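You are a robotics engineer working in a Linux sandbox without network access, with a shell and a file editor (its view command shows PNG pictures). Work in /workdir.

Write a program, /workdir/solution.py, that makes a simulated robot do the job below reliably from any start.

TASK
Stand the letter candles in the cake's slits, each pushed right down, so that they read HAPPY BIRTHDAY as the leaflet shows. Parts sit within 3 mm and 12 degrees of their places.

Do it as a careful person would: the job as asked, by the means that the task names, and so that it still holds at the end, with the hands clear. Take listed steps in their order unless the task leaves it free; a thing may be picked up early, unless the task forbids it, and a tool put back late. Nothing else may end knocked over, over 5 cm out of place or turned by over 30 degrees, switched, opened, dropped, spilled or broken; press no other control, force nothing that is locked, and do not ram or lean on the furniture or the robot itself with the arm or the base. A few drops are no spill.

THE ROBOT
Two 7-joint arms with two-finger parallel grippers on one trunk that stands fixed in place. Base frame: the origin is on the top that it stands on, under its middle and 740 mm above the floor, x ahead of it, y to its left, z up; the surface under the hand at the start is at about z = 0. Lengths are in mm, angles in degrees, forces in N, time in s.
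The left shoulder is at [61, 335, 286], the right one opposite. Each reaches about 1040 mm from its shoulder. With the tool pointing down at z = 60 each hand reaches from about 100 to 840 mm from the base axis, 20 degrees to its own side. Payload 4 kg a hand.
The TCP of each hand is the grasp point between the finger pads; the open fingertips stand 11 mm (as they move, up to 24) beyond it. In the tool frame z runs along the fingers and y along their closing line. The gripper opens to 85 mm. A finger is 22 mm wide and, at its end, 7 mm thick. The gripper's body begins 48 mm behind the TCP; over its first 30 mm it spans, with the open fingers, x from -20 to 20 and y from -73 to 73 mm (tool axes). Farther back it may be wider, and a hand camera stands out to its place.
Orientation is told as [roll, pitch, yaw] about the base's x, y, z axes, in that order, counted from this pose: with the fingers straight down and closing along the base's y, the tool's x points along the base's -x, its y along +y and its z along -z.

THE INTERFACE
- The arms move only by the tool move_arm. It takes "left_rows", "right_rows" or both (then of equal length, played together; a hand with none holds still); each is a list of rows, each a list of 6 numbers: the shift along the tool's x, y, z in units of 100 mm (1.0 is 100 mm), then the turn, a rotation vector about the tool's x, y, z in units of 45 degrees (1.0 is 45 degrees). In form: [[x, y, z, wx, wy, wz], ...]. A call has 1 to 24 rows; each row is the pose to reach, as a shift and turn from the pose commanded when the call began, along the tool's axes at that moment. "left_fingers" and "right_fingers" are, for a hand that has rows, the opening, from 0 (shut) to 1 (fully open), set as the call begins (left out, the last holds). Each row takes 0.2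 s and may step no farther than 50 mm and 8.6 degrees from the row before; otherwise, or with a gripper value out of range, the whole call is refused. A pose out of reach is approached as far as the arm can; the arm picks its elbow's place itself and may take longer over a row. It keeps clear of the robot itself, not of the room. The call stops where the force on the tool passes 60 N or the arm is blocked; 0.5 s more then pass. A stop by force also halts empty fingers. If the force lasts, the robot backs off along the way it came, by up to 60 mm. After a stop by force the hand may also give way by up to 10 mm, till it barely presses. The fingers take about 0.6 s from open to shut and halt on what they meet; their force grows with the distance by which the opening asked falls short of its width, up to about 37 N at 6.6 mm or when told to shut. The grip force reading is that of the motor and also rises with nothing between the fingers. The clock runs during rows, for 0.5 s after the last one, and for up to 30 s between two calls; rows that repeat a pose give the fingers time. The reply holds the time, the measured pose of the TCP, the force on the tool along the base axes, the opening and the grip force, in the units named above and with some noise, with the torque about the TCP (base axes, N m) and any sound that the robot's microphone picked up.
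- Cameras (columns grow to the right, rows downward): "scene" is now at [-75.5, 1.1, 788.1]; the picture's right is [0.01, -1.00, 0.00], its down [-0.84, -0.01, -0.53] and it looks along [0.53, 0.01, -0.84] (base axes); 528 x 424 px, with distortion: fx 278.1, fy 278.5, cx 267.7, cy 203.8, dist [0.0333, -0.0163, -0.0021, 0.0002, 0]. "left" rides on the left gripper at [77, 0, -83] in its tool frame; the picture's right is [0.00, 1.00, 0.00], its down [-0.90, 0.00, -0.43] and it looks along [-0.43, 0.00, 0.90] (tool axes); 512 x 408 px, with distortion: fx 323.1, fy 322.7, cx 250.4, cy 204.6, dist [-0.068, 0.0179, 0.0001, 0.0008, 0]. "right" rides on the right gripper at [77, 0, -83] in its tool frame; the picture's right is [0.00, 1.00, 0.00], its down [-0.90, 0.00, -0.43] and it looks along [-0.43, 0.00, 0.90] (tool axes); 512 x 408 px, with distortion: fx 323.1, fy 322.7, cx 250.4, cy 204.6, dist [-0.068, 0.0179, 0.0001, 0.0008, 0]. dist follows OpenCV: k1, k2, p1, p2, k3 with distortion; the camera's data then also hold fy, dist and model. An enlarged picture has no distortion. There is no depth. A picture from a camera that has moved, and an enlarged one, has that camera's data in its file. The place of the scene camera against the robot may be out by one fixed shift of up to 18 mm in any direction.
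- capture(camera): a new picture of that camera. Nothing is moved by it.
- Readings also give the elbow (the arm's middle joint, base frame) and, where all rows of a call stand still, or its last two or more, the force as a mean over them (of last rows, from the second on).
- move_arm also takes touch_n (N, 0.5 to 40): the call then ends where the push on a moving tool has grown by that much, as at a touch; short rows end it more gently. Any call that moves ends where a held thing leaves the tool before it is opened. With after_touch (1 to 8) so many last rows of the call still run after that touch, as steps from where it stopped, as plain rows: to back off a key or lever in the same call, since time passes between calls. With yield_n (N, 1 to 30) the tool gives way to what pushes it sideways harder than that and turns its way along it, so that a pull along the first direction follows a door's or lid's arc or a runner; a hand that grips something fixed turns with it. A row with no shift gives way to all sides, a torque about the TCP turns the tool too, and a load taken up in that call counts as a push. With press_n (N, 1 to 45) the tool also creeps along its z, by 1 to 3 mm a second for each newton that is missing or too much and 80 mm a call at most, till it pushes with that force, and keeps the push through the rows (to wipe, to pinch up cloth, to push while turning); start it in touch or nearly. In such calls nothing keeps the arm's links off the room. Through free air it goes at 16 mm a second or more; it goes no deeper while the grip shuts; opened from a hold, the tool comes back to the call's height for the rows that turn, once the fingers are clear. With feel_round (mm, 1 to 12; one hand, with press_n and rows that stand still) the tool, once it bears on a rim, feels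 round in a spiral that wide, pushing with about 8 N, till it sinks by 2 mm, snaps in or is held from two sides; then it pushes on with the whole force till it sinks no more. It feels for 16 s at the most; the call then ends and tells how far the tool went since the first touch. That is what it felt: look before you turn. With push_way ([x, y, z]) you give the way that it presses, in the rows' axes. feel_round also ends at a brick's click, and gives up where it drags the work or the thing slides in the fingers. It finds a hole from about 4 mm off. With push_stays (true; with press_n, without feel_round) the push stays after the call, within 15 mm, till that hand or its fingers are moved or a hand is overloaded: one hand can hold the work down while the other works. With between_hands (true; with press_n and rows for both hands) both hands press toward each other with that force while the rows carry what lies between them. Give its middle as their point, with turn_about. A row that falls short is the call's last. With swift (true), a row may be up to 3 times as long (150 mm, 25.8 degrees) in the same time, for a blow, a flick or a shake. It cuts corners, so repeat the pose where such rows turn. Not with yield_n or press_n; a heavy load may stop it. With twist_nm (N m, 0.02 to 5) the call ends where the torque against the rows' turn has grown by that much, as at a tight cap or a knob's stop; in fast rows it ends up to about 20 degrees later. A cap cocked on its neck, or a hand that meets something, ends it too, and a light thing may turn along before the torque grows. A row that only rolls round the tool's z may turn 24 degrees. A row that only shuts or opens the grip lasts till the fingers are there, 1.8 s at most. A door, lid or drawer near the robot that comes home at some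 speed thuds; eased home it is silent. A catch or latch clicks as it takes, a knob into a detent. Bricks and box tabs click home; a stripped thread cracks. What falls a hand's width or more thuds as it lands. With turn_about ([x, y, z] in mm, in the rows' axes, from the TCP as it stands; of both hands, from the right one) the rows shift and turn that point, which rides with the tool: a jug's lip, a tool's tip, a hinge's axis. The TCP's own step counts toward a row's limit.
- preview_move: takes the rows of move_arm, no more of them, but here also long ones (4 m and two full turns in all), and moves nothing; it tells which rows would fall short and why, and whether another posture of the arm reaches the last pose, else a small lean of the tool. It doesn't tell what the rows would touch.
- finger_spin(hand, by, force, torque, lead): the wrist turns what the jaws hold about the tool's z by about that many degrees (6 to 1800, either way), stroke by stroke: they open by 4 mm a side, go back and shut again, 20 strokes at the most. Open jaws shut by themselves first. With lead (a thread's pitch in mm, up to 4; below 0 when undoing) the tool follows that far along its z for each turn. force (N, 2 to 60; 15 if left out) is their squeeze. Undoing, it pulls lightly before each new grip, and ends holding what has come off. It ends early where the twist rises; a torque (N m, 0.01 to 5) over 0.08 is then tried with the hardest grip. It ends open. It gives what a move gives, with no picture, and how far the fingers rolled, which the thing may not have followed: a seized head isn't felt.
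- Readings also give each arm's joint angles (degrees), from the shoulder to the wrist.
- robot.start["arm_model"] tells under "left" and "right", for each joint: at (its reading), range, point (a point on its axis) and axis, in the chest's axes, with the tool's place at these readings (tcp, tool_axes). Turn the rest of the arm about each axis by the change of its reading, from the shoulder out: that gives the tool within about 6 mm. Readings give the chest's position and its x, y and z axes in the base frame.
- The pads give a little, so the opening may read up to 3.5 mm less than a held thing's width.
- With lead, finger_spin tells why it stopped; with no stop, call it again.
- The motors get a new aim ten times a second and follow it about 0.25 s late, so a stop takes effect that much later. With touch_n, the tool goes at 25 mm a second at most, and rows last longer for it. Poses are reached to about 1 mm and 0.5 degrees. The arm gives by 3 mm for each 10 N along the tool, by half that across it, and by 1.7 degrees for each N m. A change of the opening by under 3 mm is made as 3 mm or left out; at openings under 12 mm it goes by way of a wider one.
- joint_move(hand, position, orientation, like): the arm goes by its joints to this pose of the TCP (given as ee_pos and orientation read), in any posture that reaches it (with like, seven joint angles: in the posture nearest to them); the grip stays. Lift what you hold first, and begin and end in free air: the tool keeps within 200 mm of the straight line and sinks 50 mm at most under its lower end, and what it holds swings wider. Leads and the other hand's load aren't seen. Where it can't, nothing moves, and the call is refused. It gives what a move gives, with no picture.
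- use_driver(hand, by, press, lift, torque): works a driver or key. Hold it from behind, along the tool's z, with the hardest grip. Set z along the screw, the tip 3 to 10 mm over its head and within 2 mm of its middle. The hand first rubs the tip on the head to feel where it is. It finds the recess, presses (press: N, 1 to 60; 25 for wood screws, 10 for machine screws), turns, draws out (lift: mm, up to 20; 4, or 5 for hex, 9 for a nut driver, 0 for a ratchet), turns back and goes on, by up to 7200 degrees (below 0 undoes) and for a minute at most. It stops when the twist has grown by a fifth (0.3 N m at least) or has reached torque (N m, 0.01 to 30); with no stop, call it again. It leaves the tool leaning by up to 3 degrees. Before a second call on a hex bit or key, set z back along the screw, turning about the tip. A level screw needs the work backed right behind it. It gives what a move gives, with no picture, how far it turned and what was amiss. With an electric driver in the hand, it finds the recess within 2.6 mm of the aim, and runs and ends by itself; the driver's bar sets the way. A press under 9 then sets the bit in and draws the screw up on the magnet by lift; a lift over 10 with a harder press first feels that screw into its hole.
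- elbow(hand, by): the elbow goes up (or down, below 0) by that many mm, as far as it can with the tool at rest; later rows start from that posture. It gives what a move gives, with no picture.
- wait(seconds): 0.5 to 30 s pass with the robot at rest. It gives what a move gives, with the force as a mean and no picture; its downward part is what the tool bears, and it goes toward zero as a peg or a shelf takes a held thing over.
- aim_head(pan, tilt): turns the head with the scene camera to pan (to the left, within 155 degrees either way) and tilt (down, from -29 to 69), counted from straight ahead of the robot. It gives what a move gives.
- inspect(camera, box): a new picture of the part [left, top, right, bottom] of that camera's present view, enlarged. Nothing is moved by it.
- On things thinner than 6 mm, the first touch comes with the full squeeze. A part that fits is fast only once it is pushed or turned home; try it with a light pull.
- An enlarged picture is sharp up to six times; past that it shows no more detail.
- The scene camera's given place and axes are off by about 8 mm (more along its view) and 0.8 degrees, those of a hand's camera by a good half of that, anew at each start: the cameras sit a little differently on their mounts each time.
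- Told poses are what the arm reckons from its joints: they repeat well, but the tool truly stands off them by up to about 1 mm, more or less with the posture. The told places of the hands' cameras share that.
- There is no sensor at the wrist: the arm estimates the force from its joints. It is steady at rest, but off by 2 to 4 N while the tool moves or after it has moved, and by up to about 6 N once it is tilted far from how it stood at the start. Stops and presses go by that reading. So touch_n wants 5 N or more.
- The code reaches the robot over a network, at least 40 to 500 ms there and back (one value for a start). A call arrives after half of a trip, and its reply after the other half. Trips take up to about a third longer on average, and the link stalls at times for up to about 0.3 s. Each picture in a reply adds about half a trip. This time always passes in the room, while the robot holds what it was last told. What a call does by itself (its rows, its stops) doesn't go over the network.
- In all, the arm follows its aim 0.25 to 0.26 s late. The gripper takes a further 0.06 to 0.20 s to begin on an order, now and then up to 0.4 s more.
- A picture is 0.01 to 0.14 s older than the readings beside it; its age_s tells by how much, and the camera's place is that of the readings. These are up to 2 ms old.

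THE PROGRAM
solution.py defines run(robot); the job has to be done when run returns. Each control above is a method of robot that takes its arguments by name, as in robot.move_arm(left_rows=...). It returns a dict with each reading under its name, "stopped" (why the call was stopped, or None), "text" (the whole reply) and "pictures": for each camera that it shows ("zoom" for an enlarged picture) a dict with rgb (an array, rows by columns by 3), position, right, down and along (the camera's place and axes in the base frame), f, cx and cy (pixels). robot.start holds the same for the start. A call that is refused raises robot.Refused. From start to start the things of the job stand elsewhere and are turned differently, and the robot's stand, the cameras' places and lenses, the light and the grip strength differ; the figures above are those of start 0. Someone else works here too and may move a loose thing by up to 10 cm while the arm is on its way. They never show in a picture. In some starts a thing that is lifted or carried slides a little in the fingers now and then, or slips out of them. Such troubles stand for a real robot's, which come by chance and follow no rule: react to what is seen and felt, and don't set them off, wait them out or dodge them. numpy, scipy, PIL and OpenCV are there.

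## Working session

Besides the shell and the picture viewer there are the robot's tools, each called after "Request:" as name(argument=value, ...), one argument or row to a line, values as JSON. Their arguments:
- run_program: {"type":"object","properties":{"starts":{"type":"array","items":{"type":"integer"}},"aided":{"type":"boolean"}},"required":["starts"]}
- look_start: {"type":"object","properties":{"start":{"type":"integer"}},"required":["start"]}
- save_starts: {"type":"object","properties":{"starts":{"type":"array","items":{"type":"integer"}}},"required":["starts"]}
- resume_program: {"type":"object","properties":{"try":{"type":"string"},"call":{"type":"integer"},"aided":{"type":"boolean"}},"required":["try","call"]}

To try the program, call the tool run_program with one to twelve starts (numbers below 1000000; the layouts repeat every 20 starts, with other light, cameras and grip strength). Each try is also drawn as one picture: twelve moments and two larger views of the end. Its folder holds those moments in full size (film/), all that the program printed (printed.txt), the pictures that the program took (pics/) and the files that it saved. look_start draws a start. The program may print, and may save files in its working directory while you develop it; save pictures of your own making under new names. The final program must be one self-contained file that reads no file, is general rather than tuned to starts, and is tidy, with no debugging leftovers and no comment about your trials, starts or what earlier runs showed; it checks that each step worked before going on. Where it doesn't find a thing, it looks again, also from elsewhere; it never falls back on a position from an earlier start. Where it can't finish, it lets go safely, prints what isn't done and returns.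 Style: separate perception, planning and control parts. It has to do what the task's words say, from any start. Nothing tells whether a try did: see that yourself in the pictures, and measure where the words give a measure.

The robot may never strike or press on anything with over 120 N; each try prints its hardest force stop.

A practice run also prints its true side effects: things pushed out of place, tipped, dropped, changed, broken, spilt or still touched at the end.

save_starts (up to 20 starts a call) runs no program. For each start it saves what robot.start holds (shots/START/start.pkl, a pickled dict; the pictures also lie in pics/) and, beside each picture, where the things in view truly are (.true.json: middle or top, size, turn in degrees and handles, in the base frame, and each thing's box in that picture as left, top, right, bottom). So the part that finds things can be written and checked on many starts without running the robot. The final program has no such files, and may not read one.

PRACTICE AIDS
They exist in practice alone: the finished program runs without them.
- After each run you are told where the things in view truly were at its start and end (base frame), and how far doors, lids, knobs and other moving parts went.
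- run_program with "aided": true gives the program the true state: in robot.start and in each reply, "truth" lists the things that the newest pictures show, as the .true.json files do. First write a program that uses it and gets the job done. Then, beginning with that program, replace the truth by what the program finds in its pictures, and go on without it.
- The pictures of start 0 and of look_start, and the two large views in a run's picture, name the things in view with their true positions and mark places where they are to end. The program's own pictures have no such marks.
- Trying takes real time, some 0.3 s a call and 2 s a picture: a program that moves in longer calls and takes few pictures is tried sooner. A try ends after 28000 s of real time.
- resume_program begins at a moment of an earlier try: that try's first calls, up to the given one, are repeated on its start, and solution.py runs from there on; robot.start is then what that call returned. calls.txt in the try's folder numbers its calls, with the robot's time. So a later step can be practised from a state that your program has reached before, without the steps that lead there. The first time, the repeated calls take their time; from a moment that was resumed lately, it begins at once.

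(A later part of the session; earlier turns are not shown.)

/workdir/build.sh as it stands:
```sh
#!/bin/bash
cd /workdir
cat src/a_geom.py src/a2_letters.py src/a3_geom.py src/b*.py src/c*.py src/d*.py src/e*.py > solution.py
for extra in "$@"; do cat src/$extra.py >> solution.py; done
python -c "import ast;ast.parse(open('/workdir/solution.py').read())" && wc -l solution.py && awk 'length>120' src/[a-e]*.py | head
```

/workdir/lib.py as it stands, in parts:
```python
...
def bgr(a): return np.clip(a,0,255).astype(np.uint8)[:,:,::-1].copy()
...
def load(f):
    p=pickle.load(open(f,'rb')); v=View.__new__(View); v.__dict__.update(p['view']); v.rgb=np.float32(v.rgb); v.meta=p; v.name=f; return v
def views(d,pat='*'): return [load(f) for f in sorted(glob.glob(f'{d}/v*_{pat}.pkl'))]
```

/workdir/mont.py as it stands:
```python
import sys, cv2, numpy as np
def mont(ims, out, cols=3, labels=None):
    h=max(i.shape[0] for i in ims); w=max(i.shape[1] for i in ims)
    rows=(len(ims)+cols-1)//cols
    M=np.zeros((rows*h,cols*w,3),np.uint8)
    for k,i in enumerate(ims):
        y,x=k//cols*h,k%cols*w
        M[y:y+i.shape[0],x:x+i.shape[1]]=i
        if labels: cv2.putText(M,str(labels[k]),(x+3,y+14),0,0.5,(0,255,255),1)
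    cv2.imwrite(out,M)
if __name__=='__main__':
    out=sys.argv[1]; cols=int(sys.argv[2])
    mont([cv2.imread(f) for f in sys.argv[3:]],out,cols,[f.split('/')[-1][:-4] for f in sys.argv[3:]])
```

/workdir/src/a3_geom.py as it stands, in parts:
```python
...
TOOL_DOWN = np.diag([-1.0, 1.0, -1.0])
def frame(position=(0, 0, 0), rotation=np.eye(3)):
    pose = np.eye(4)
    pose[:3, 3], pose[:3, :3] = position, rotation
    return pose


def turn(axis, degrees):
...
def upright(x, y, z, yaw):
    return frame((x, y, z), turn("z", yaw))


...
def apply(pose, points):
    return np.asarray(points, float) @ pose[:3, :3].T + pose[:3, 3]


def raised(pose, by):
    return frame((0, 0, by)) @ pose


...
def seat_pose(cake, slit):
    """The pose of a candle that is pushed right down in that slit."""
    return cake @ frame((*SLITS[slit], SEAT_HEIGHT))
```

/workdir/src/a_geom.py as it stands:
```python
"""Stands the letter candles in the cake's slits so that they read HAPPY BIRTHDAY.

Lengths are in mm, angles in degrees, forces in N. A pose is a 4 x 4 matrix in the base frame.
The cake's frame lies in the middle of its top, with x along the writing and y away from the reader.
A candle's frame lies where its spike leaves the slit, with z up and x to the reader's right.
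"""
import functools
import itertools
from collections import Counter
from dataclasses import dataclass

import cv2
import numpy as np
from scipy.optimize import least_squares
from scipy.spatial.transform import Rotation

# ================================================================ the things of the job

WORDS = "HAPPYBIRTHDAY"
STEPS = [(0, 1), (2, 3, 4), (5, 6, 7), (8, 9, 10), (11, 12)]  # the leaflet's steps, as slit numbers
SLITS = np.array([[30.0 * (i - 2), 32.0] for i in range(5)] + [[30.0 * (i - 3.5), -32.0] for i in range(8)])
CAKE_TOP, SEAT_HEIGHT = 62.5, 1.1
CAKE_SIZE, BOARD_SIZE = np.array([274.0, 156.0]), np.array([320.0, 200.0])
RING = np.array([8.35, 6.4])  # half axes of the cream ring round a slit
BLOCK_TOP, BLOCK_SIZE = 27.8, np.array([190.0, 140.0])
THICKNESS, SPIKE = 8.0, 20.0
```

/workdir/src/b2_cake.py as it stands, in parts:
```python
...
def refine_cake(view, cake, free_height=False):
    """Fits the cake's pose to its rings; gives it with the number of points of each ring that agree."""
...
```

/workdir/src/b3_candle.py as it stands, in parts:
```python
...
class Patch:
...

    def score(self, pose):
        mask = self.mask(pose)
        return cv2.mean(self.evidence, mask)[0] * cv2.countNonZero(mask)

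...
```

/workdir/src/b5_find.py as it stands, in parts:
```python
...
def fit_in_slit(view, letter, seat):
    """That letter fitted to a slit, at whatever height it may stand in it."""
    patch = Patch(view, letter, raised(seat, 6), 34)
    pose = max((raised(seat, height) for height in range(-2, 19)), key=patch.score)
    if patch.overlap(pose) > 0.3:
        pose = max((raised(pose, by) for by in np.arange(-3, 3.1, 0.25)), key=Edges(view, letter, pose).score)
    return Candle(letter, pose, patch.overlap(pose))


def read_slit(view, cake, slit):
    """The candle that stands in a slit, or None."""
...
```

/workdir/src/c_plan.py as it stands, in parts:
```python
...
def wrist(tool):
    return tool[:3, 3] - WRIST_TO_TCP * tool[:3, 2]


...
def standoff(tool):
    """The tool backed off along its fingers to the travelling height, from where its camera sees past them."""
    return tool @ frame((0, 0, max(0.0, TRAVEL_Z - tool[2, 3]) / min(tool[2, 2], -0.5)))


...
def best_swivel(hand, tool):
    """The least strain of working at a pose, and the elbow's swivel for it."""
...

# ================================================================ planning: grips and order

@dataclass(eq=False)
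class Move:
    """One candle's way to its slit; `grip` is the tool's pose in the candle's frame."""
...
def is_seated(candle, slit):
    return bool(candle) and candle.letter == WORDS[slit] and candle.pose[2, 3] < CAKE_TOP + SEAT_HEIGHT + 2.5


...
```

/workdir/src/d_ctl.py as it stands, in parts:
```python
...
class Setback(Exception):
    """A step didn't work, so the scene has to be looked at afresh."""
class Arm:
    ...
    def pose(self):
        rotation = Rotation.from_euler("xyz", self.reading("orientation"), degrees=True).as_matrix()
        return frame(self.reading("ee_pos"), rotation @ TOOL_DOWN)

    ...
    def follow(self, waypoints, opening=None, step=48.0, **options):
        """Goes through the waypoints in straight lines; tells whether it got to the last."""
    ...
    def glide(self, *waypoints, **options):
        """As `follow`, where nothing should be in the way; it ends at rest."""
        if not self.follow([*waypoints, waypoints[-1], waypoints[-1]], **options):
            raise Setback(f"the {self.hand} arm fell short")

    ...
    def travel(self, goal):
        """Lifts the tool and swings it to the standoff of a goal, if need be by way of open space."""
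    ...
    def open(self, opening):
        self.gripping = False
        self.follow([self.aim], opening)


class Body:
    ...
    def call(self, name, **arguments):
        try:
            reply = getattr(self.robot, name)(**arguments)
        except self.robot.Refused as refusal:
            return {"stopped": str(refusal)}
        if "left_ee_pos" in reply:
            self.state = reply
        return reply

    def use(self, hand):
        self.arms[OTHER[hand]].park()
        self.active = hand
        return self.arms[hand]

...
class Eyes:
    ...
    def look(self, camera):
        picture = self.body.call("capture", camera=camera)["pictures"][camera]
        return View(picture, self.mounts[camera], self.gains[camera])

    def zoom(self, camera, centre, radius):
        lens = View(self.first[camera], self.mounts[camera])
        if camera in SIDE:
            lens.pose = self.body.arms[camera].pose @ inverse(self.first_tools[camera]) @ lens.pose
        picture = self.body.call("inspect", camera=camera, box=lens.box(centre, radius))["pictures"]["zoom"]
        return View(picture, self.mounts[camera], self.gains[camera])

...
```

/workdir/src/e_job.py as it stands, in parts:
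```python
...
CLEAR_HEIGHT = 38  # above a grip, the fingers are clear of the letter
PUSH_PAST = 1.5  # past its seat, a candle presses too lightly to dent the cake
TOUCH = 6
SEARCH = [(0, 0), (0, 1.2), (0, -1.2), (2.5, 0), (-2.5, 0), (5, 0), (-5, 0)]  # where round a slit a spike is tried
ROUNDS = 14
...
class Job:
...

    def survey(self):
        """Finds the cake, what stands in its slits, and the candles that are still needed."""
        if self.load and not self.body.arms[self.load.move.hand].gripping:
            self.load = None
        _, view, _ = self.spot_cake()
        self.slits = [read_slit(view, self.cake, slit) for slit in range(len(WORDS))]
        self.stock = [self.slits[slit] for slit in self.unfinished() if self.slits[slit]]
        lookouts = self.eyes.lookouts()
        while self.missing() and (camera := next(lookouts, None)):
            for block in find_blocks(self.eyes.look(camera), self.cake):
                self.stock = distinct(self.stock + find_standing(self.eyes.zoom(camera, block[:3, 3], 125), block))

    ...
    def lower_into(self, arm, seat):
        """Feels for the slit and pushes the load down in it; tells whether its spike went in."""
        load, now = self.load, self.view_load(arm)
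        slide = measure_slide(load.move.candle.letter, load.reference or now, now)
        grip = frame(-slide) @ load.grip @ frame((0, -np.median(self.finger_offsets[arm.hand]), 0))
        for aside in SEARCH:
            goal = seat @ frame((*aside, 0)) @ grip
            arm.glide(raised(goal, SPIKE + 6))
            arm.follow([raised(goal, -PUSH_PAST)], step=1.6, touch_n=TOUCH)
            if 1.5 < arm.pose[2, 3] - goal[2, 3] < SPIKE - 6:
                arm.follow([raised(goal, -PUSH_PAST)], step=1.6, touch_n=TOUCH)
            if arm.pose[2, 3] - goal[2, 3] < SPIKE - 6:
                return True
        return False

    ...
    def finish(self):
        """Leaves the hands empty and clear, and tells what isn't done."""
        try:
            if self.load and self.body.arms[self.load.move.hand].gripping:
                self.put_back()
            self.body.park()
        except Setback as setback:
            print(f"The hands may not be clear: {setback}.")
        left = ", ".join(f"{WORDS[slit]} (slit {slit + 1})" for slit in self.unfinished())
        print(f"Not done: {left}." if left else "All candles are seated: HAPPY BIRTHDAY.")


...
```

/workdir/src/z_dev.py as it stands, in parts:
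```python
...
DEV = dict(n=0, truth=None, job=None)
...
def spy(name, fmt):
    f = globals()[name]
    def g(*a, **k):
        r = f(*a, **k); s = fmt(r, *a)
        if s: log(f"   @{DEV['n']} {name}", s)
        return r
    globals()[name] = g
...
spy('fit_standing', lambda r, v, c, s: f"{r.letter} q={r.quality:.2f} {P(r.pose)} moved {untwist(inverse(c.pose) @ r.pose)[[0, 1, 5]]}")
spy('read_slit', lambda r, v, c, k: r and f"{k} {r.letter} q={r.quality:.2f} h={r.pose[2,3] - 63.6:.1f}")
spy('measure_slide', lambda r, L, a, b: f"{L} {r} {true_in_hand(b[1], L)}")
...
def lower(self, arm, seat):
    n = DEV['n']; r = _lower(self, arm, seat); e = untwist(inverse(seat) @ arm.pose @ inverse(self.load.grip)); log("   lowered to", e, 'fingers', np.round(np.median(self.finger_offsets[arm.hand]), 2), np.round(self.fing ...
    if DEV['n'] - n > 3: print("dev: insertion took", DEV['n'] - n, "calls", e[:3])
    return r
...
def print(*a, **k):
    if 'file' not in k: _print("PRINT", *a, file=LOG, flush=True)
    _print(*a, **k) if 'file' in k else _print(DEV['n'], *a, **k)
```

View /workdir/my/m.png

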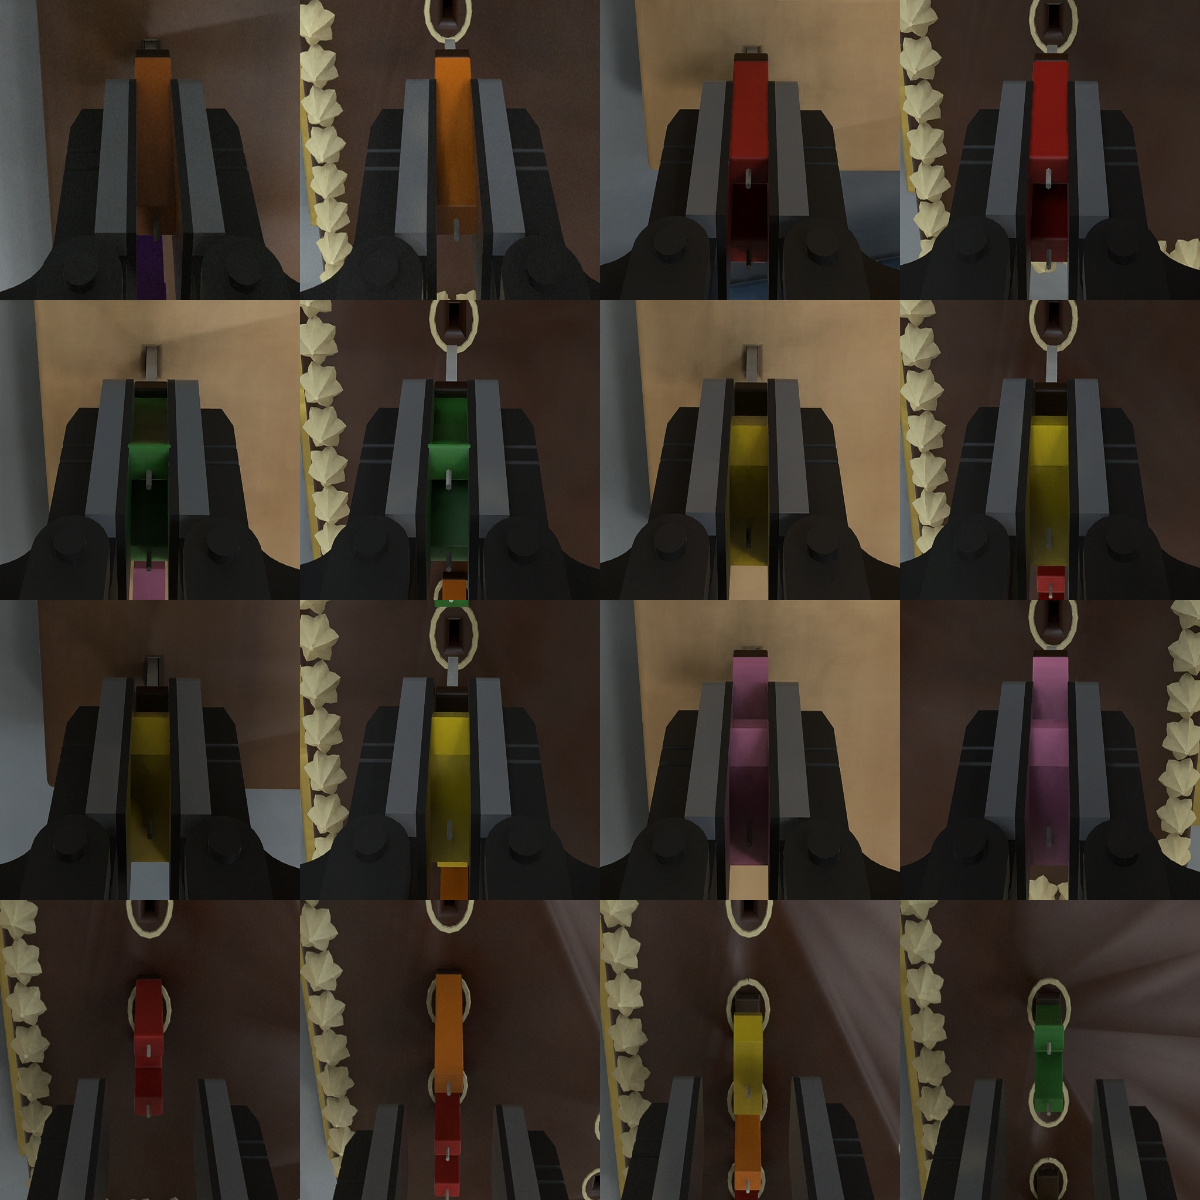

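```bash
cd /workdir && cp -r src src_v1 && python - <<'E'
import re
def sub(f,a,b):
    s=open(f).read(); assert s.count(a)==1,(f,a,s.count(a)); open(f,'w').write(s.replace(a,b))
sub('src/b3_candle.py','''    def score(self, pose):
        mask = self.mask(pose)
''','''    def fill(self, pose):
        """How well wax fills the outline, from -1 to 1."""
        return cv2.mean(self.evidence, self.mask(pose))[0]

    def score(self, pose):
        mask = self.mask(pose)
''')
sub('src/b5_find.py','''    pose = max((raised(seat, height) for height in range(-2, 19)), key=patch.score)
''','''    pose = raised(seat, max(range(-2, 19), key=lambda height: patch.fill(raised(seat, height)) - 0.01 * abs(height)))
''')
E
cat > t30.py <<'E'
from lib import *
import re
bad=0;H=[]
for d in sorted(glob.glob('runs/01[23]_*')):
    log=open(d+'/log.txt').read()
    out=[]
    for m in re.finditer(r'@(\d+) fit_in_slit (\w) q=(\S+) h=(\S+)',log):
        n,L=int(m[1]),m[2]
        v=load(f'{d}/v{n:03d}_deliver.pkl')
        pre=log[:m.start()]
        c=re.findall(r'refine_cake \((\S+),(\S+),62.5 y(\S+)\)',pre)[-1]
        seat=upright(*(v.meta['args'][0]-(0,0,18)),float(c[2]))
        r=fit_in_slit(v,L,seat); h=r.pose[2,3]-63.6; H.append(h)
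        if abs(h)>2.9 or float(m[4])>2.9 or r.quality<0.6: out.append(f"{L}:{m[4]}->{h:.1f}(q{r.quality:.2f})")
    print(d,*out)
print(np.percentile(H,[0,5,50,95,100]))
E
python t30.py
```

```text
runs/012_start108 Y:3.0->3.0(q0.90)
runs/012_start109
runs/012_start110
runs/012_start111 P:10.8->0.3(q0.81)
runs/012_start112 T:3.0->3.0(q0.86)
runs/012_start113 P:3.5->3.0(q0.90)
runs/012_start114 H:0.0->0.0(q0.43)
runs/012_start117
runs/013_start200
runs/013_start201 I:3.7->3.7(q0.89) Y:3.0->3.0(q0.90)
runs/013_start202 P:12.8->1.3(q0.85)
runs/013_start203 B:4.5->3.0(q0.91) H:2.8->3.0(q0.94) Y:3.0->3.0(q0.94) A:3.0->3.0(q0.82)
runs/013_start215 B:3.0->1.0(q0.89) Y:4.0->1.0(q0.87)
runs/013_start216
runs/013_start218
runs/013_start219 T:4.3->4.3(q0.86)
[-2.5  -0.55  0.25  2.75  4.25]
```

```bash
cd /workdir && python - <<'E'
def sub(f,a,b):
    s=open(f).read(); assert s.count(a)==1,(f,a,s.count(a)); open(f,'w').write(s.replace(a,b))
sub('src/c_plan.py','''

# ================================================================ planning: grips and order
''','''

def plan_face_view(seat, hands):
    """The hand and the goal from whose standoff a camera most easily sees the face of a letter in that seat."""
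    options = []
    for hand, way, lean in itertools.product(hands, (90, -90), (20, 10, 0)):
        goal = seat @ frame((0, 0, 16), turn("z", way) @ TOOL_DOWN @ turn("y", -lean))
        options.append((best_swivel(hand, standoff(goal))[0] - lean / 5 + wrist(goal)[0] / 100, hand, standoff(goal)))
    return min(options, key=lambda option: option[0])[1:]


# ================================================================ planning: grips and order
''')
sub('src/c_plan.py','''"""The hand and the goal from whose standoff a camera most easily sees the face of a letter in that seat."""''','''"""The hand and its pose from which a camera most easily sees the face of a letter in that seat."""''')
sub('src/e_job.py','''        self.slits = [read_slit(view, self.cake, slit) for slit in range(len(WORDS))]
''','''        for slit, known in enumerate(self.slits):
            seen = read_slit(view, self.cake, slit)
            if (seen or known) and not (is_seated(seen, slit) and is_seated(known, slit)):
                self.slits[slit] = self.examine(slit)
''')
sub('src/e_job.py','''    def survey(self):
''','''    def examine(self, slit):
        """What stands in a slit, seen from close by and square to its row, where no neighbour hides it."""
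        hands = [hand for hand, arm in self.body.arms.items() if not arm.gripping]
        hand, pose = plan_face_view(seat_pose(self.cake, slit), hands)
        self.body.use(hand).travel(pose)
        self.body.arms[hand].glide(pose)
        cake, counts = refine_cake(self.eyes.look(hand), self.cake)
        if counts.sum() < 30:
            raise Setback("the cake is not where it was")
        return read_slit(self.eyes.zoom(hand, apply(seat_pose(cake, slit), (0, 0, 22)), 42), cake, slit)

    def survey(self):
''')
sub('src/e_job.py','''            arm.glide(raised(goal, SPIKE + 6))
            arm.follow([raised(goal, -PUSH_PAST)], step=1.6, touch_n=TOUCH)
            if 1.5 < arm.pose[2, 3] - goal[2, 3] < SPIKE - 6:
                arm.follow([raised(goal, -PUSH_PAST)], step=1.6, touch_n=TOUCH)
            if arm.pose[2, 3] - goal[2, 3] < SPIKE - 6:
                return True
''','''            arm.glide(raised(goal, SPIKE + 5))
            if arm.follow([raised(goal, SPIKE - 5)], step=0.5, touch_n=TOUCH):
                arm.follow([raised(goal, 3)], step=1.6, touch_n=TOUCH)
                arm.follow([raised(goal, -PUSH_PAST)], step=0.3, touch_n=SEATING_TOUCH)
                return True
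''')
sub('src/e_job.py','''PUSH_PAST = 1.5  # past its seat, a candle presses too lightly to dent the cake
TOUCH = 6
''','''PUSH_PAST = 1.5  # how far past its seat a candle is aimed, so that a touch ends the push
TOUCH, SEATING_TOUCH = 5, 3  # with short rows, these stay under the 7 N that dent a cake
''')
sub('src/d_ctl.py','''        except self.robot.Refused as refusal:
            return {"stopped": str(refusal)}
''','''        except self.robot.Refused as refusal:
            if name in ("capture", "inspect"):
                raise Setback(f"a picture was refused ({refusal})") from refusal
            return {"stopped": str(refusal)}
''')
sub('src/e_job.py','''        except Setback as setback:
            print(f"Looking again: {setback}.")''','''        except (Setback, ValueError, cv2.error) as setback:  # the last two: a fit that has nothing to go by
            print(f"Looking again: {setback}.")''')
sub('src/z_dev.py',"if DEV['n'] - n > 3:","if DEV['n'] - n > 5:")
sub('src/z_dev.py','''spy('read_slit', lambda r, v, c, k: r and f"{k} {r.letter}''','''spy('read_slit', lambda r, v, c, k: r and f"{k} {__import__('sys')._getframe(2).f_code.co_name} {r.letter}''')
E
cat > t31.py <<'E'
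from lib import *
rng=np.random.default_rng(0)
from collections import Counter
C=Counter();worst=[]
for k in range(300):
    cake=upright(rng.uniform(215,420),rng.uniform(-130,60),62.5,rng.uniform(-180,180))
    s=rng.integers(13); seat=seat_pose(cake,s)
    for hands in (['left','right'],['left'],['right']):
        h,p=plan_face_view(seat,hands); st=best_swivel(h,p)[0]
        C[len(hands),round(np.degrees(np.arccos(-p[2,2]))),st>=100]+=1
print(sorted(C.items()))
E
python t31.py
cat > src/z_exam.py <<'E'


_finish = Job.finish
def finish(self):
    for slit in range(13):
        try:
            c = self.examine(slit)
            print("dev: examine", slit, c and (c.letter, round(c.quality, 2), round(c.pose[2, 3] - 63.6, 1)))
        except Setback as s: print("dev: examine", slit, s)
    _finish(self)
Job.finish = finish
E
./build.sh z_dev z_exam
```

```text
[((1, 20, np.False_), 600), ((2, 20, np.False_), 300)]
1229 solution.py
```

Request:
run_program(
  starts=[201,219,203],
  aided=true,
)

```text
start 201: the program ran to its end; ended at 740 s after 412 calls; force stops 0; side effects: none; picture: runs/014_start201/film.png
truly, at the start (base frame, mm): birthday cake middle [314.0, 20.0, 34.0], turned -179.0 degrees; red letter candle middle [385.0, 373.0, 34.0], turned -101.0 degrees; yellow letter candle middle [376.0, 329.0, 34.0], turned -101.0 degrees; pink letter candle middle [368.0, 286.0, 34.0], turned -101.0 degrees; green letter candle middle [360.0, 243.0, 34.0], turned -101.0 degrees; red letter candle middle [306.0, 387.0, 34.0], turned -101.0 degrees; blue letter candle middle [298.0, 344.0, 34.0], turned -101.0 degrees; orange letter candle middle [290.0, 301.0, 34.0], turned -101.0 degrees; yellow letter candle middle [363.0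, -219.0, 34.0], turned -90.0 degrees; white letter candle middle [363.0, -264.0, 34.0], turned -90.0 degrees; purple letter candle middle [363.0, -308.0, 34.0], turned -90.0 degrees; orange letter candle middle [363.0, -352.0, 34.0], turned -90.0 degrees; teal letter candle middle [283.0, -219.0, 34.0], turned -90.0 degrees; green letter candle middle [283.0, -263.0, 34.0], turned -90.0 degrees; icing leaflet middle [637.0, -203.0, 133.0], turned -90.0 degrees; beech candle block middle [333.0, 315.0, 14.0], turned -101.0 degrees
truly, at the end (base frame, mm): birthday cake middle [313.0, 19.0, 34.0], turned -179.0 degrees; red letter candle middle [374.0, -11.0, 70.0], turned -179.0 degrees; yellow letter candle middle [314.0, -13.0, 70.0], turned -179.0 degrees; pink letter candle middle [357.0, 52.0, 70.0], turned -179.0 degrees; green letter candle middle [254.0, -14.0, 70.0], turned -179.0 degrees; red letter candle middle [297.0, 51.0, 70.0], turned -179.0 degrees; blue letter candle middle [417.0, 53.0, 70.0], turned -179.0 degrees; orange letter candle middle [237.0, 49.0, 70.0], turned -179.0 degrees; yellow letter candle middle [284.0, -13.0, 70.0], turned -179.0 degrees; white letter candle middle [267.0, 50.0, 70.0], turned -179.0 degrees; purple letter candle middle [387.0, 53.0, 70.0], turned -179.0 degrees; orange letter candle middle [344.0, -12.0, 70.0], turned -179.0 degrees; teal letter candle middle [327.0, 51.0, 70.0], turned -179.0 degrees; green letter candle middle [207.0, 49.0, 70.0], turned -179.0 degrees; red tea towel middle [367.0, 546.0, 23.0], its own corners [[250.0, 616.0, 35.0], [275.0, 464.0, 53.0], [469.0, 474.0, 39.0], [486.0, 611.0, 16.0]], 21% lying open; blue washing tub middle [368.0, 542.0, 33.0], turned -90.0 degrees
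358 dev: examine 0 ('H', 0.89, np.float64(0.0))
362 dev: examine 1 ('A', 0.9, np.float64(-0.0))
366 dev: examine 2 ('P', 0.92, np.float64(0.3))
370 dev: examine 3 ('P', 0.92, np.float64(0.3))
374 dev: examine 4 ('Y', 0.89, np.float64(0.3))
378 dev: examine 5 ('B', 0.94, np.float64(0.7))
382 dev: examine 6 ('I', 0.89, np.float64(0.7))
386 dev: examine 7 ('R', 0.9, np.float64(0.5))
390 dev: examine 8 ('T', 0.87, np.float64(0.5))
394 dev: examine 9 ('H', 0.89, np.float64(0.5))
402 dev: examine 10 ('D', 0.91, np.float64(0.7))
406 dev: examine 11 ('A', 0.92, np.float64(0.8))
410 dev: examine 12 ('Y', 0.93, np.float64(0.8))
412 All candles are seated: HAPPY BIRTHDAY.

start 219: the program ran to its end; ended at 699 s after 410 calls; force stops 0; side effects: none; picture: runs/014_start219/film.png
truly, at the start (base frame, mm): birthday cake middle [264.0, -100.0, 34.0], turned -91.0 degrees; red letter candle middle [282.0, 241.0, 34.0], turned -97.0 degrees; yellow letter candle middle [277.0, 198.0, 34.0], turned -97.0 degrees; pink letter candle middle [271.0, 153.0, 34.0], turned -97.0 degrees; green letter candle middle [266.0, 110.0, 34.0], turned -97.0 degrees; red letter candle middle [202.0, 251.0, 34.0], turned -97.0 degrees; blue letter candle middle [197.0, 207.0, 34.0], turned -97.0 degrees; orange letter candle middle [192.0, 163.0, 34.0], turned -97.0 degrees; yellow letter candle middle [270.0, -348.0, 34.0], turned -96.0 degrees; white letter candle middle [266.0, -392.0, 34.0], turned -96.0 degrees; purple letter candle middle [262.0, -436.0, 34.0], turned -96.0 degrees; orange letter candle middle [258.0, -480.0, 34.0], turned -96.0 degrees; teal letter candle middle [191.0, -341.0, 34.0], turned -96.0 degrees; green letter candle middle [187.0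, -385.0, 34.0], turned -96.0 degrees; candle leaflet middle [510.0, 95.0, 133.0], turned -89.0 degrees; icing leaflet middle [537.0, -353.0, 133.0], turned -90.0 degrees
truly, at the end (base frame, mm): birthday cake middle [264.0, -99.0, 34.0], turned -91.0 degrees; red letter candle middle [297.0, -40.0, 70.0], turned -90.0 degrees; yellow letter candle middle [296.0, -100.0, 70.0], turned -90.0 degrees; pink letter candle middle [232.0, -55.0, 70.0], turned -91.0 degrees; green letter candle middle [295.0, -160.0, 70.0], turned -90.0 degrees; red letter candle middle [232.0, -114.0, 70.0], turned -90.0 degrees; blue letter candle middle [233.0, 6.0, 70.0], turned -91.0 degrees; orange letter candle middle [231.0, -174.0, 70.0], turned -91.0 degrees; yellow letter candle middle [296.0, -130.0, 70.0], turned -91.0 degrees; white letter candle middle [232.0, -144.0, 70.0], turned -91.0 degrees; purple letter candle middle [233.0, -24.0, 70.0], turned -91.0 degrees; orange letter candle middle [297.0, -70.0, 70.0], turned -91.0 degrees; teal letter candle middle [232.0, -84.0, 70.0], turned -91.0 degrees; green letter candle middle [231.0, -204.0, 70.0], turned -91.0 degrees; teal t-shirt middle [329.0, -755.0, 35.0], its own corners (two of the hem, then the upper outer ends) [[410.0, -760.0, 2.0], [334.0, -778.0, 1.0], [313.0, -657.0, 1.0], [390.0, -828.0, 3.0]], the middle of its top edge [237.0, -703.0, 2.0], 17% lying open; walnut candle block middle [224.0, -410.0, 14.0], turned -96.0 degrees
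358 dev: examine 0 ('H', 0.94, np.float64(0.3))
362 dev: examine 1 ('A', 0.94, np.float64(1.0))
366 dev: examine 2 ('P', 0.96, np.float64(0.8))
370 dev: examine 3 ('P', 0.97, np.float64(0.8))
374 dev: examine 4 ('Y', 0.96, np.float64(0.8))
378 dev: examine 5 ('B', 0.97, np.float64(0.5))
382 dev: examine 6 ('I', 0.95, np.float64(0.5))
386 dev: examine 7 ('R', 0.95, np.float64(0.3))
390 dev: examine 8 ('T', 0.92, np.float64(0.3))
394 dev: examine 9 ('H', 0.88, np.float64(0.5))
398 dev: examine 10 ('D', 0.97, np.float64(0.8))
403 dev: examine 11 ('A', 0.81, np.float64(0.7))
407 dev: examine 12 ('Y', 0.94, np.float64(0.7))
410 All candles are seated: HAPPY BIRTHDAY.

start 203: the program ran to its end; ended at 832 s after 417 calls; force stops 0; side effects: none; picture: runs/014_start203/film.png
truly, at the start (base frame, mm): birthday cake middle [273.0, 23.0, 34.0], turned 73.0 degrees; red letter candle middle [283.0, 393.0, 34.0], turned -89.0 degrees; yellow letter candle middle [283.0, 349.0, 34.0], turned -89.0 degrees; pink letter candle middle [284.0, 304.0, 34.0], turned -89.0 degrees; green letter candle middle [285.0, 261.0, 34.0], turned -89.0 degrees; red letter candle middle [203.0, 391.0, 34.0], turned -89.0 degrees; blue letter candle middle [203.0, 347.0, 34.0], turned -89.0 degrees; orange letter candle middle [204.0, 303.0, 34.0], turned -89.0 degrees; yellow letter candle middle [259.0, -223.0, 34.0], turned -77.0 degrees; white letter candle middle [269.0, -266.0, 34.0], turned -77.0 degrees; purple letter candle middle [280.0, -309.0, 34.0], turned -77.0 degrees; orange letter candle middle [290.0, -352.0, 34.0], turned -77.0 degrees; teal letter candle middle [181.0, -242.0, 34.0], turned -77.0 degrees; green letter candle middle [192.0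, -285.0, 34.0], turned -77.0 degrees; candle leaflet middle [534.0, 261.0, 133.0], turned -89.0 degrees; icing leaflet middle [537.0, -203.0, 133.0], turned -90.0 degrees
truly, at the end (base frame, mm): birthday cake middle [273.0, 23.0, 34.0], turned 73.0 degrees; red letter candle middle [225.0, -25.0, 70.0], turned 73.0 degrees; yellow letter candle middle [251.0, 61.0, 70.0], turned 73.0 degrees; pink letter candle middle [291.0, -29.0, 70.0], turned 73.0 degrees; green letter candle middle [260.0, 89.0, 70.0], turned 73.0 degrees; red letter candle middle [308.0, 28.0, 70.0], turned 74.0 degrees; blue letter candle middle [273.0, -87.0, 70.0], turned 73.0 degrees; orange letter candle middle [325.0, 85.0, 70.0], turned 74.0 degrees; yellow letter candle middle [242.0, 32.0, 70.0], turned 73.0 degrees; white letter candle middle [317.0, 57.0, 70.0], turned 74.0 degrees; purple letter candle middle [282.0, -58.0, 70.0], turned 73.0 degrees; orange letter candle middle [234.0, 3.0, 70.0], turned 73.0 degrees; teal letter candle middle [299.0, -1.0, 70.0], turned 74.0 degrees; green letter candle middle [334.0, 114.0, 70.0], turned 74.0 degrees; teal t-shirt middle [329.0, -605.0, 35.0], its own corners (two of the hem, then the upper outer ends) [[410.0, -609.0, 2.0], [334.0, -628.0, 1.0], [313.0, -507.0, 1.0], [390.0, -678.0, 3.0]], the middle of its top edge [237.0, -552.0, 2.0], 17% lying open; red tea towel middle [267.0, 546.0, 23.0], its own corners [[150.0, 616.0, 35.0], [175.0, 464.0, 53.0], [369.0, 474.0, 39.0], [386.0, 611.0, 16.0]], 21% lying open
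332 REFUSED joint_move it found no way there; nothing moved {'hand': 'left', 'position': [204.61926139096227, 215.36135097371007, 190.0], 'orientation': [-1.8288410383590015, -22.48343354334651, 171.9636683139573], 'like': [28.429498997949867, 10.34872233261847, 0.0, 125.11994865903681, -6.467809777315135, 66.46578668354124, -16.295291058672206]}
356 dev: examine 0 ('H', 0.94, np.float64(0.8))
360 dev: examine 1 ('A', 0.92, np.float64(0.5))
364 dev: examine 2 ('P', 0.94, np.float64(0.3))
371 dev: examine 3 ('P', 0.94, np.float64(0.5))
375 dev: examine 4 ('Y', 0.93, np.float64(0.5))
382 dev: examine 5 ('B', 0.93, np.float64(0.5))
386 dev: examine 6 ('I', 0.9, np.float64(0.5))
390 dev: examine 7 ('R', 0.95, np.float64(0.5))
394 dev: examine 8 ('T', 0.96, np.float64(0.8))
398 dev: examine 9 ('H', 0.94, np.float64(0.5))
402 dev: examine 10 ('D', 0.94, np.float64(0.7))
410 dev: examine 11 ('A', 0.93, np.float64(0.8))
414 dev: examine 12 ('Y', 0.95, np.float64(1.0))
417 All candles are seated: HAPPY BIRTHDAY.
```

```bash
cd /workdir && cat > t32.py <<'E'
from lib import *
ims=[]
for d in ('runs/014_start201','runs/014_start219'):
    z=[v for v in views(d,'examine') if v.meta['args']]
    ims+=[cv2.resize(bgr(v.rgb),(240,240)) for v in z[-13:][1:11]]
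mont(ims,'my/m.png',5)
E
python t32.py; for d in runs/014_*; do echo $d; grep -B1 'lowered to' $d/log.txt | grep -v '^--' | sed 's/.*F\[/F[/; s/stopped in row \([0-9]*\).*/STOP\1/; s/fingers.*//' | paste - - ; done; grep -n -A14 "@3[45][0-9] find_cake" runs/014_start201/log.txt | cut -c1-120 | head -40
```

```text
runs/014_start201
F[-1.2, -1.1, 5.2] g=7.9 	   lowered to [ 0.2  0.8 -0.8  0.1 -0.  -0. ] 
F[0.0, 2.6, 8.3] g=7.9 	   lowered to [-0.   0.4  0.1 -0.1 -0.2  0.1] 
F[0.1, 1.5, 10.0] g=7.9 	   lowered to [ 0.2  0.3  0.   0.1  0.1 -0.2] 
F[1.5, -0.8, 1.2] g=7.9 STOP13	   lowered to [-0.3  0.3 -0.2 -0.1  0.1  0.3] 
F[0.8, 1.2, 6.8] g=7.9 	   lowered to [-0.   0.2 -0.5 -0.1  0.1  0.1] 
F[1.3, -0.1, 1.4] g=7.9 	   lowered to [-0.1  0.2 -1.5 -0.   0.1  0.2] 
F[4.9, 0.7, 1.2] g=7.9 STOP15	   lowered to [ 0.2 -0.   1.  -0.2  0.3  0.2] 
F[2.0, 0.3, 1.8] g=7.9 STOP15	   lowered to [ 0.3 -0.1  0.1 -0.1 -0.1 -0.1] 
F[3.0, 0.8, 5.2] g=7.9 	   lowered to [ 0.1  0.1 -0.   0.1  0.1 -0.4] 
F[1.5, -0.2, 5.6] g=7.9 	   lowered to [-0.4  0.3  0.   0.1  0.   0.1] 
F[0.6, 0.1, 1.4] g=7.9 STOP5	   lowered to [-0.4 -0.   2.3 -0.   0.1  0.1] 
F[1.1, 1.2, 5.3] g=7.9 	   lowered to [ 0.2  0.1 -1.   0.1  0.1 -0.2] 
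F[1.8, 0.8, -0.4] g=7.9 STOP6	   lowered to [-0.   0.1  1.8 -0.   0.   0.1] 
runs/014_start203
F[0.5, -1.9, 3.4] g=8.1 	   lowered to [-0.2 -0.1 -0.4 -0.3 -0.1 -0.1] 
F[0.6, -0.1, 5.4] g=8.1 	   lowered to [ 0.2 -0.1 -0.2  0.1 -0.2  0. ] 
F[1.4, -0.5, -0.1] g=8.1 STOP8	   lowered to [-0.7  0.2  0.8 -0.   0.2  0. ] 
F[0.3, -0.3, 0.6] g=8.1 STOP6	   lowered to [-0.5  0.2  2.8  0.1  0.   0.1] 
F[0.1, -2.6, 1.9] g=8.1 STOP12	   lowered to [-0.8 -0.3  0.4 -0.1 -0.1 -0.2] 
F[-0.6, -2.9, 0.1] g=8.1 STOP12	   lowered to [-0.4  0.1 -0.3 -0.   0.1  0.3] 
F[0.5, -1.1, 2.3] g=8.1 	   lowered to [-0.   0.1 -0.9  0.  -0.   0.4] 
F[2.0, 0.9, -1.5] g=8.1 STOP9	   lowered to [-0.1  0.3  1.3  0.  -0.   0.2] 
F[-0.4, -0.7, 1.1] g=8.1 STOP13	   lowered to [1.4 0.4 0.5 0.1 0.1 0.3] 
F[1.2, 0.1, -0.6] g=8.1 STOP16	   lowered to [ 0.7  0.3  0.3 -0.1 -0.   0.1] 
F[1.9, -0.7, 0.7] g=8.1 	   lowered to [ 0.6  0.7 -0.6  0.   0.1 -0.3] 
F[1.6, -0.1, 0.4] g=8.1 STOP14	   lowered to [ 0.5 -0.   0.8 -0.   0.1  0. ] 
F[-1.0, 2.1, 0.5] g=8.1 STOP3	   lowered to [ 1.2 -0.2 10.6  0.2  0.2  0. ] 
runs/014_start219
F[-2.4, -2.1, 6.6] g=7.9 	   lowered to [ 0.3  0.7 -0.  -0.  -0.  -0.2] 
F[-1.6, -1.6, 6.4] g=7.9 	   lowered to [ 0.   0.  -0.3 -0.2  0.  -0.3] 
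F[-1.8, -1.7, 11.3] g=7.9 	   lowered to [ 0.1  0.5  0.1 -0.1 -0.   0.4] 
F[-0.8, -1.8, 0.7] g=7.9 STOP10	   lowered to [-0.   0.2  0.1 -0.2 -0.1  0.1] 
F[0.8, 2.2, 6.0] g=7.9 	   lowered to [-0.1 -0.1 -0.1 -0.1  0.2 -0.1] 
F[0.0, 0.2, 0.5] g=7.9 STOP12	   lowered to [-0.2 -0.4  0.3 -0.4  0.  -0.1] 
F[-0.6, -2.2, 1.1] g=7.9 STOP16	   lowered to [-0.2 -0.1 -0.2 -0.1  0.  -0.1] 
F[-0.6, -1.6, 1.4] g=7.9 STOP11	   lowered to [ 0.1  0.5  0.5  0.2  0.1 -0.1] 
F[0.6, 2.2, 7.0] g=7.9 	   lowered to [-0.3 -0.1  0.   0.1 -0.   0. ] 
F[0.2, 1.8, 8.8] g=7.9 	   lowered to [-0.4 -0.5 -0.4  0.2  0.  -0.1] 
F[-0.3, -2.5, 2.9] g=7.9 	   lowered to [-0.2  0.2  0.1  0.  -0.   0.1] 
F[-1.1, -2.2, 1.5] g=7.9 	   lowered to [-0.   0.  -0.9 -0.1 -0.   0.4] 
F[1.2, -0.4, 1.8] g=7.9 STOP16	   lowered to [-0.2 -0.2 -0.3  0.1 -0.  -0.1] 
367:   @352 find_cake (312.9,19.8,62.6 y-178.8) [14 10  8 10 17  9  9 10 11 10 14 12 16]
368:   @352 find_cake (311.2,22.4,64.0 y0.8) [0 0 0 0 0 0 0 0 0 0 0 0 0]
369-   @352 read_slit 0 survey H q=0.82 h=0.7
370-   @352 read_slit 1 survey A q=0.64 h=-0.0
371-   @352 read_slit 2 survey P q=0.86 h=1.0
372-   @352 read_slit 3 survey P q=0.83 h=1.0
373-   @352 read_slit 4 survey Y q=0.89 h=0.7
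374-   @352 read_slit 5 survey B q=0.79 h=1.2
375-   @352 read_slit 6 survey I q=0.74 h=0.7
376-   @352 read_slit 7 survey R q=0.70 h=0.7
377-   @352 read_slit 8 survey T q=0.79 h=0.2
378-   @352 read_slit 9 survey H q=0.72 h=0.5
379-   @352 read_slit 10 survey D q=0.94 h=0.7
380-   @352 read_slit 11 survey A q=0.74 h=-0.3
381-   @352 read_slit 12 survey Y q=0.90 h=-0.5
382-353 joint_move left t=662.0 [352.9, 370.8, 202.1] [11.1, -0.6, -136.0] J[-26, 4, -7, 126, -13, 47, -16] F[0.7, 0.0, 
```

View /workdir/my/m.png

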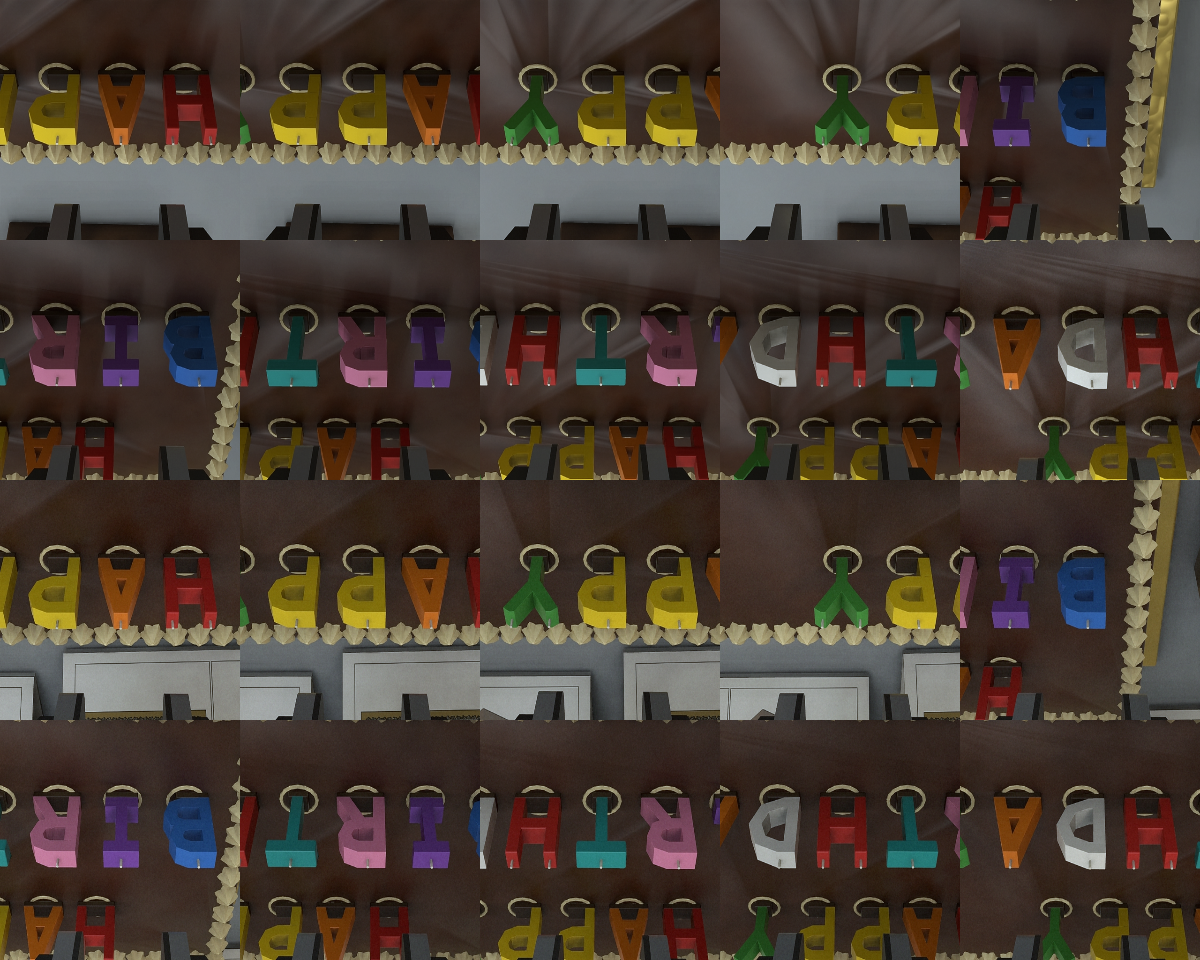

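```bash
cd /workdir && grep -n -B14 -A5 "lowered to \[ 1.2 -0.2 10.6" runs/014_start203/log.txt | cut -c1-210; grep -c stopped runs/014_*/log.txt;  grep -h -B3 "lowered" runs/014_*/log.txt | grep move_arm | awk '{k=NR%3; if ($0 ~ /stopped/) c[k]++} END{print c[1],c[2],c[0]}'
```

```text
345-329 move_arm left t=680.9 [205.1, 295.1, 73.9] [0.2, 35.0, -89.0] J[85, 38, 41, 143, 0, 33, -136] F[1.3, -0.2, -0.8] g=8.1 
346-331 move_arm left t=683.1 [206.2, 295.3, 179.9] [0.2, 35.0, -88.9] J[103, 18, 59, 136, 12, 60, -141] F[1.5, -0.8, -0.3] g=8.1 
347-PRINT REFUSED joint_move it found no way there; nothing moved {'hand': 'left', 'position': [204.61926139096227, 215.36135097371007, 190.0], 'orientation': [-1.8288410383590015, -22.48343354334651, 171.96366
348-333 move_arm left t=685.0 [319.5, 199.4, 260.0] [0.1, 35.0, -89.0] J[89, 26, 56, 104, 8, 80, -125] F[1.9, 0.5, -1.8] g=8.1 
349-334 joint_move left t=692.6 [288.9, 180.7, 190.2] [3.9, -21.0, 167.1] J[25, 19, 2, 112, -9, 69, -7] F[0.1, 0.9, -0.3] g=8.1 
350-335 joint_move left t=700.7 [343.9, 148.1, 179.7] [0.0, 34.7, 73.5] J[2, 20, 0, 123, -42, 56, 134] F[0.3, 1.1, -0.3] g=8.1 
351-   @336 refine_cake (272.5,21.7,62.5 y73.3) moved [-0.7  0.1 -0. ] [ 7  7 12 15 17  0  3  0 13 12 12 24 10]
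352-337 move_arm left t=702.9 [326.4, 91.3, 131.3] [0.1, 35.2, 73.4] J[7, 26, -6, 127, -52, 43, 138] F[-0.2, 1.9, -0.7] g=8.1 
353-   @338 refine_cake (272.3,22.1,62.5 y73.4) moved [0.3 0.3 0. ] [ 7  7 14 12 17  0  3  7 12 12  1  0  8]
354-   @339 measure_slide A [-0.6  0.  -0. ] true [-0.8 -1.1  0.8]
355-340 move_arm left t=705.1 [326.5, 92.9, 120.9] [0.1, 35.2, 73.4] J[6, 28, -7, 128, -53, 41, 140] F[1.5, 2.0, 0.2] g=8.1 
356-341 move_arm left t=709.9 [326.9, 92.6, 110.8] [0.1, 35.2, 73.4] J[6, 29, -8, 128, -55, 40, 142] F[0.8, 1.3, -0.4] g=8.1 
357-342 move_arm left t=711.8 [327.2, 93.0, 106.7] [0.2, 35.2, 73.5] J[7, 30, -6, 128, -56, 40, 144] F[-0.6, 2.1, 0.1] g=8.1 stopped in row 5 (left hand): the force on the tool changed by as much as was asked; 
358-343 move_arm left t=713.1 [327.2, 93.0, 106.5] [0.2, 35.2, 73.5] J[7, 30, -6, 128, -56, 40, 144] F[-1.0, 2.1, 0.5] g=8.1 stopped in row 3 (left hand): the force on the tool changed by as much as was asked; 
359:   lowered to [ 1.2 -0.2 10.6  0.2  0.2  0. ] fingers 0.28 -0.2
360-344 move_arm left t=714.4 [326.9, 91.8, 106.2] [0.2, 35.2, 73.5] J[7, 30, -6, 128, -56, 40, 144] F[-0.3, 1.1, -0.1] g=22.5 
361-345 move_arm left t=715.8 [326.9, 92.1, 144.6] [-0.1, 35.0, 73.4] J[8, 24, -5, 127, -50, 45, 136] F[0.1, 1.3, -0.7] g=22.5 
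362-   @346 fit_in_slit A q=0.90 h=-0.5
363-347 move_arm left t=717.3 [326.6, 92.0, 180.5] [-0.1, 35.0, 73.4] J[9, 19, -4, 124, -46, 50, 129] F[1.5, 1.2, -1.2] g=22.5 
364-348 joint_move left t=719.9 [350.4, 368.2, 192.5] [7.6, 18.0, 125.2] J[-28, 10, 0, 123, -23, 54, 98] F[0.4, 0.1, -0.3] g=22.5 
runs/014_start201/log.txt:5
runs/014_start203/log.txt:11
runs/014_start219/log.txt:5
 2 19
```

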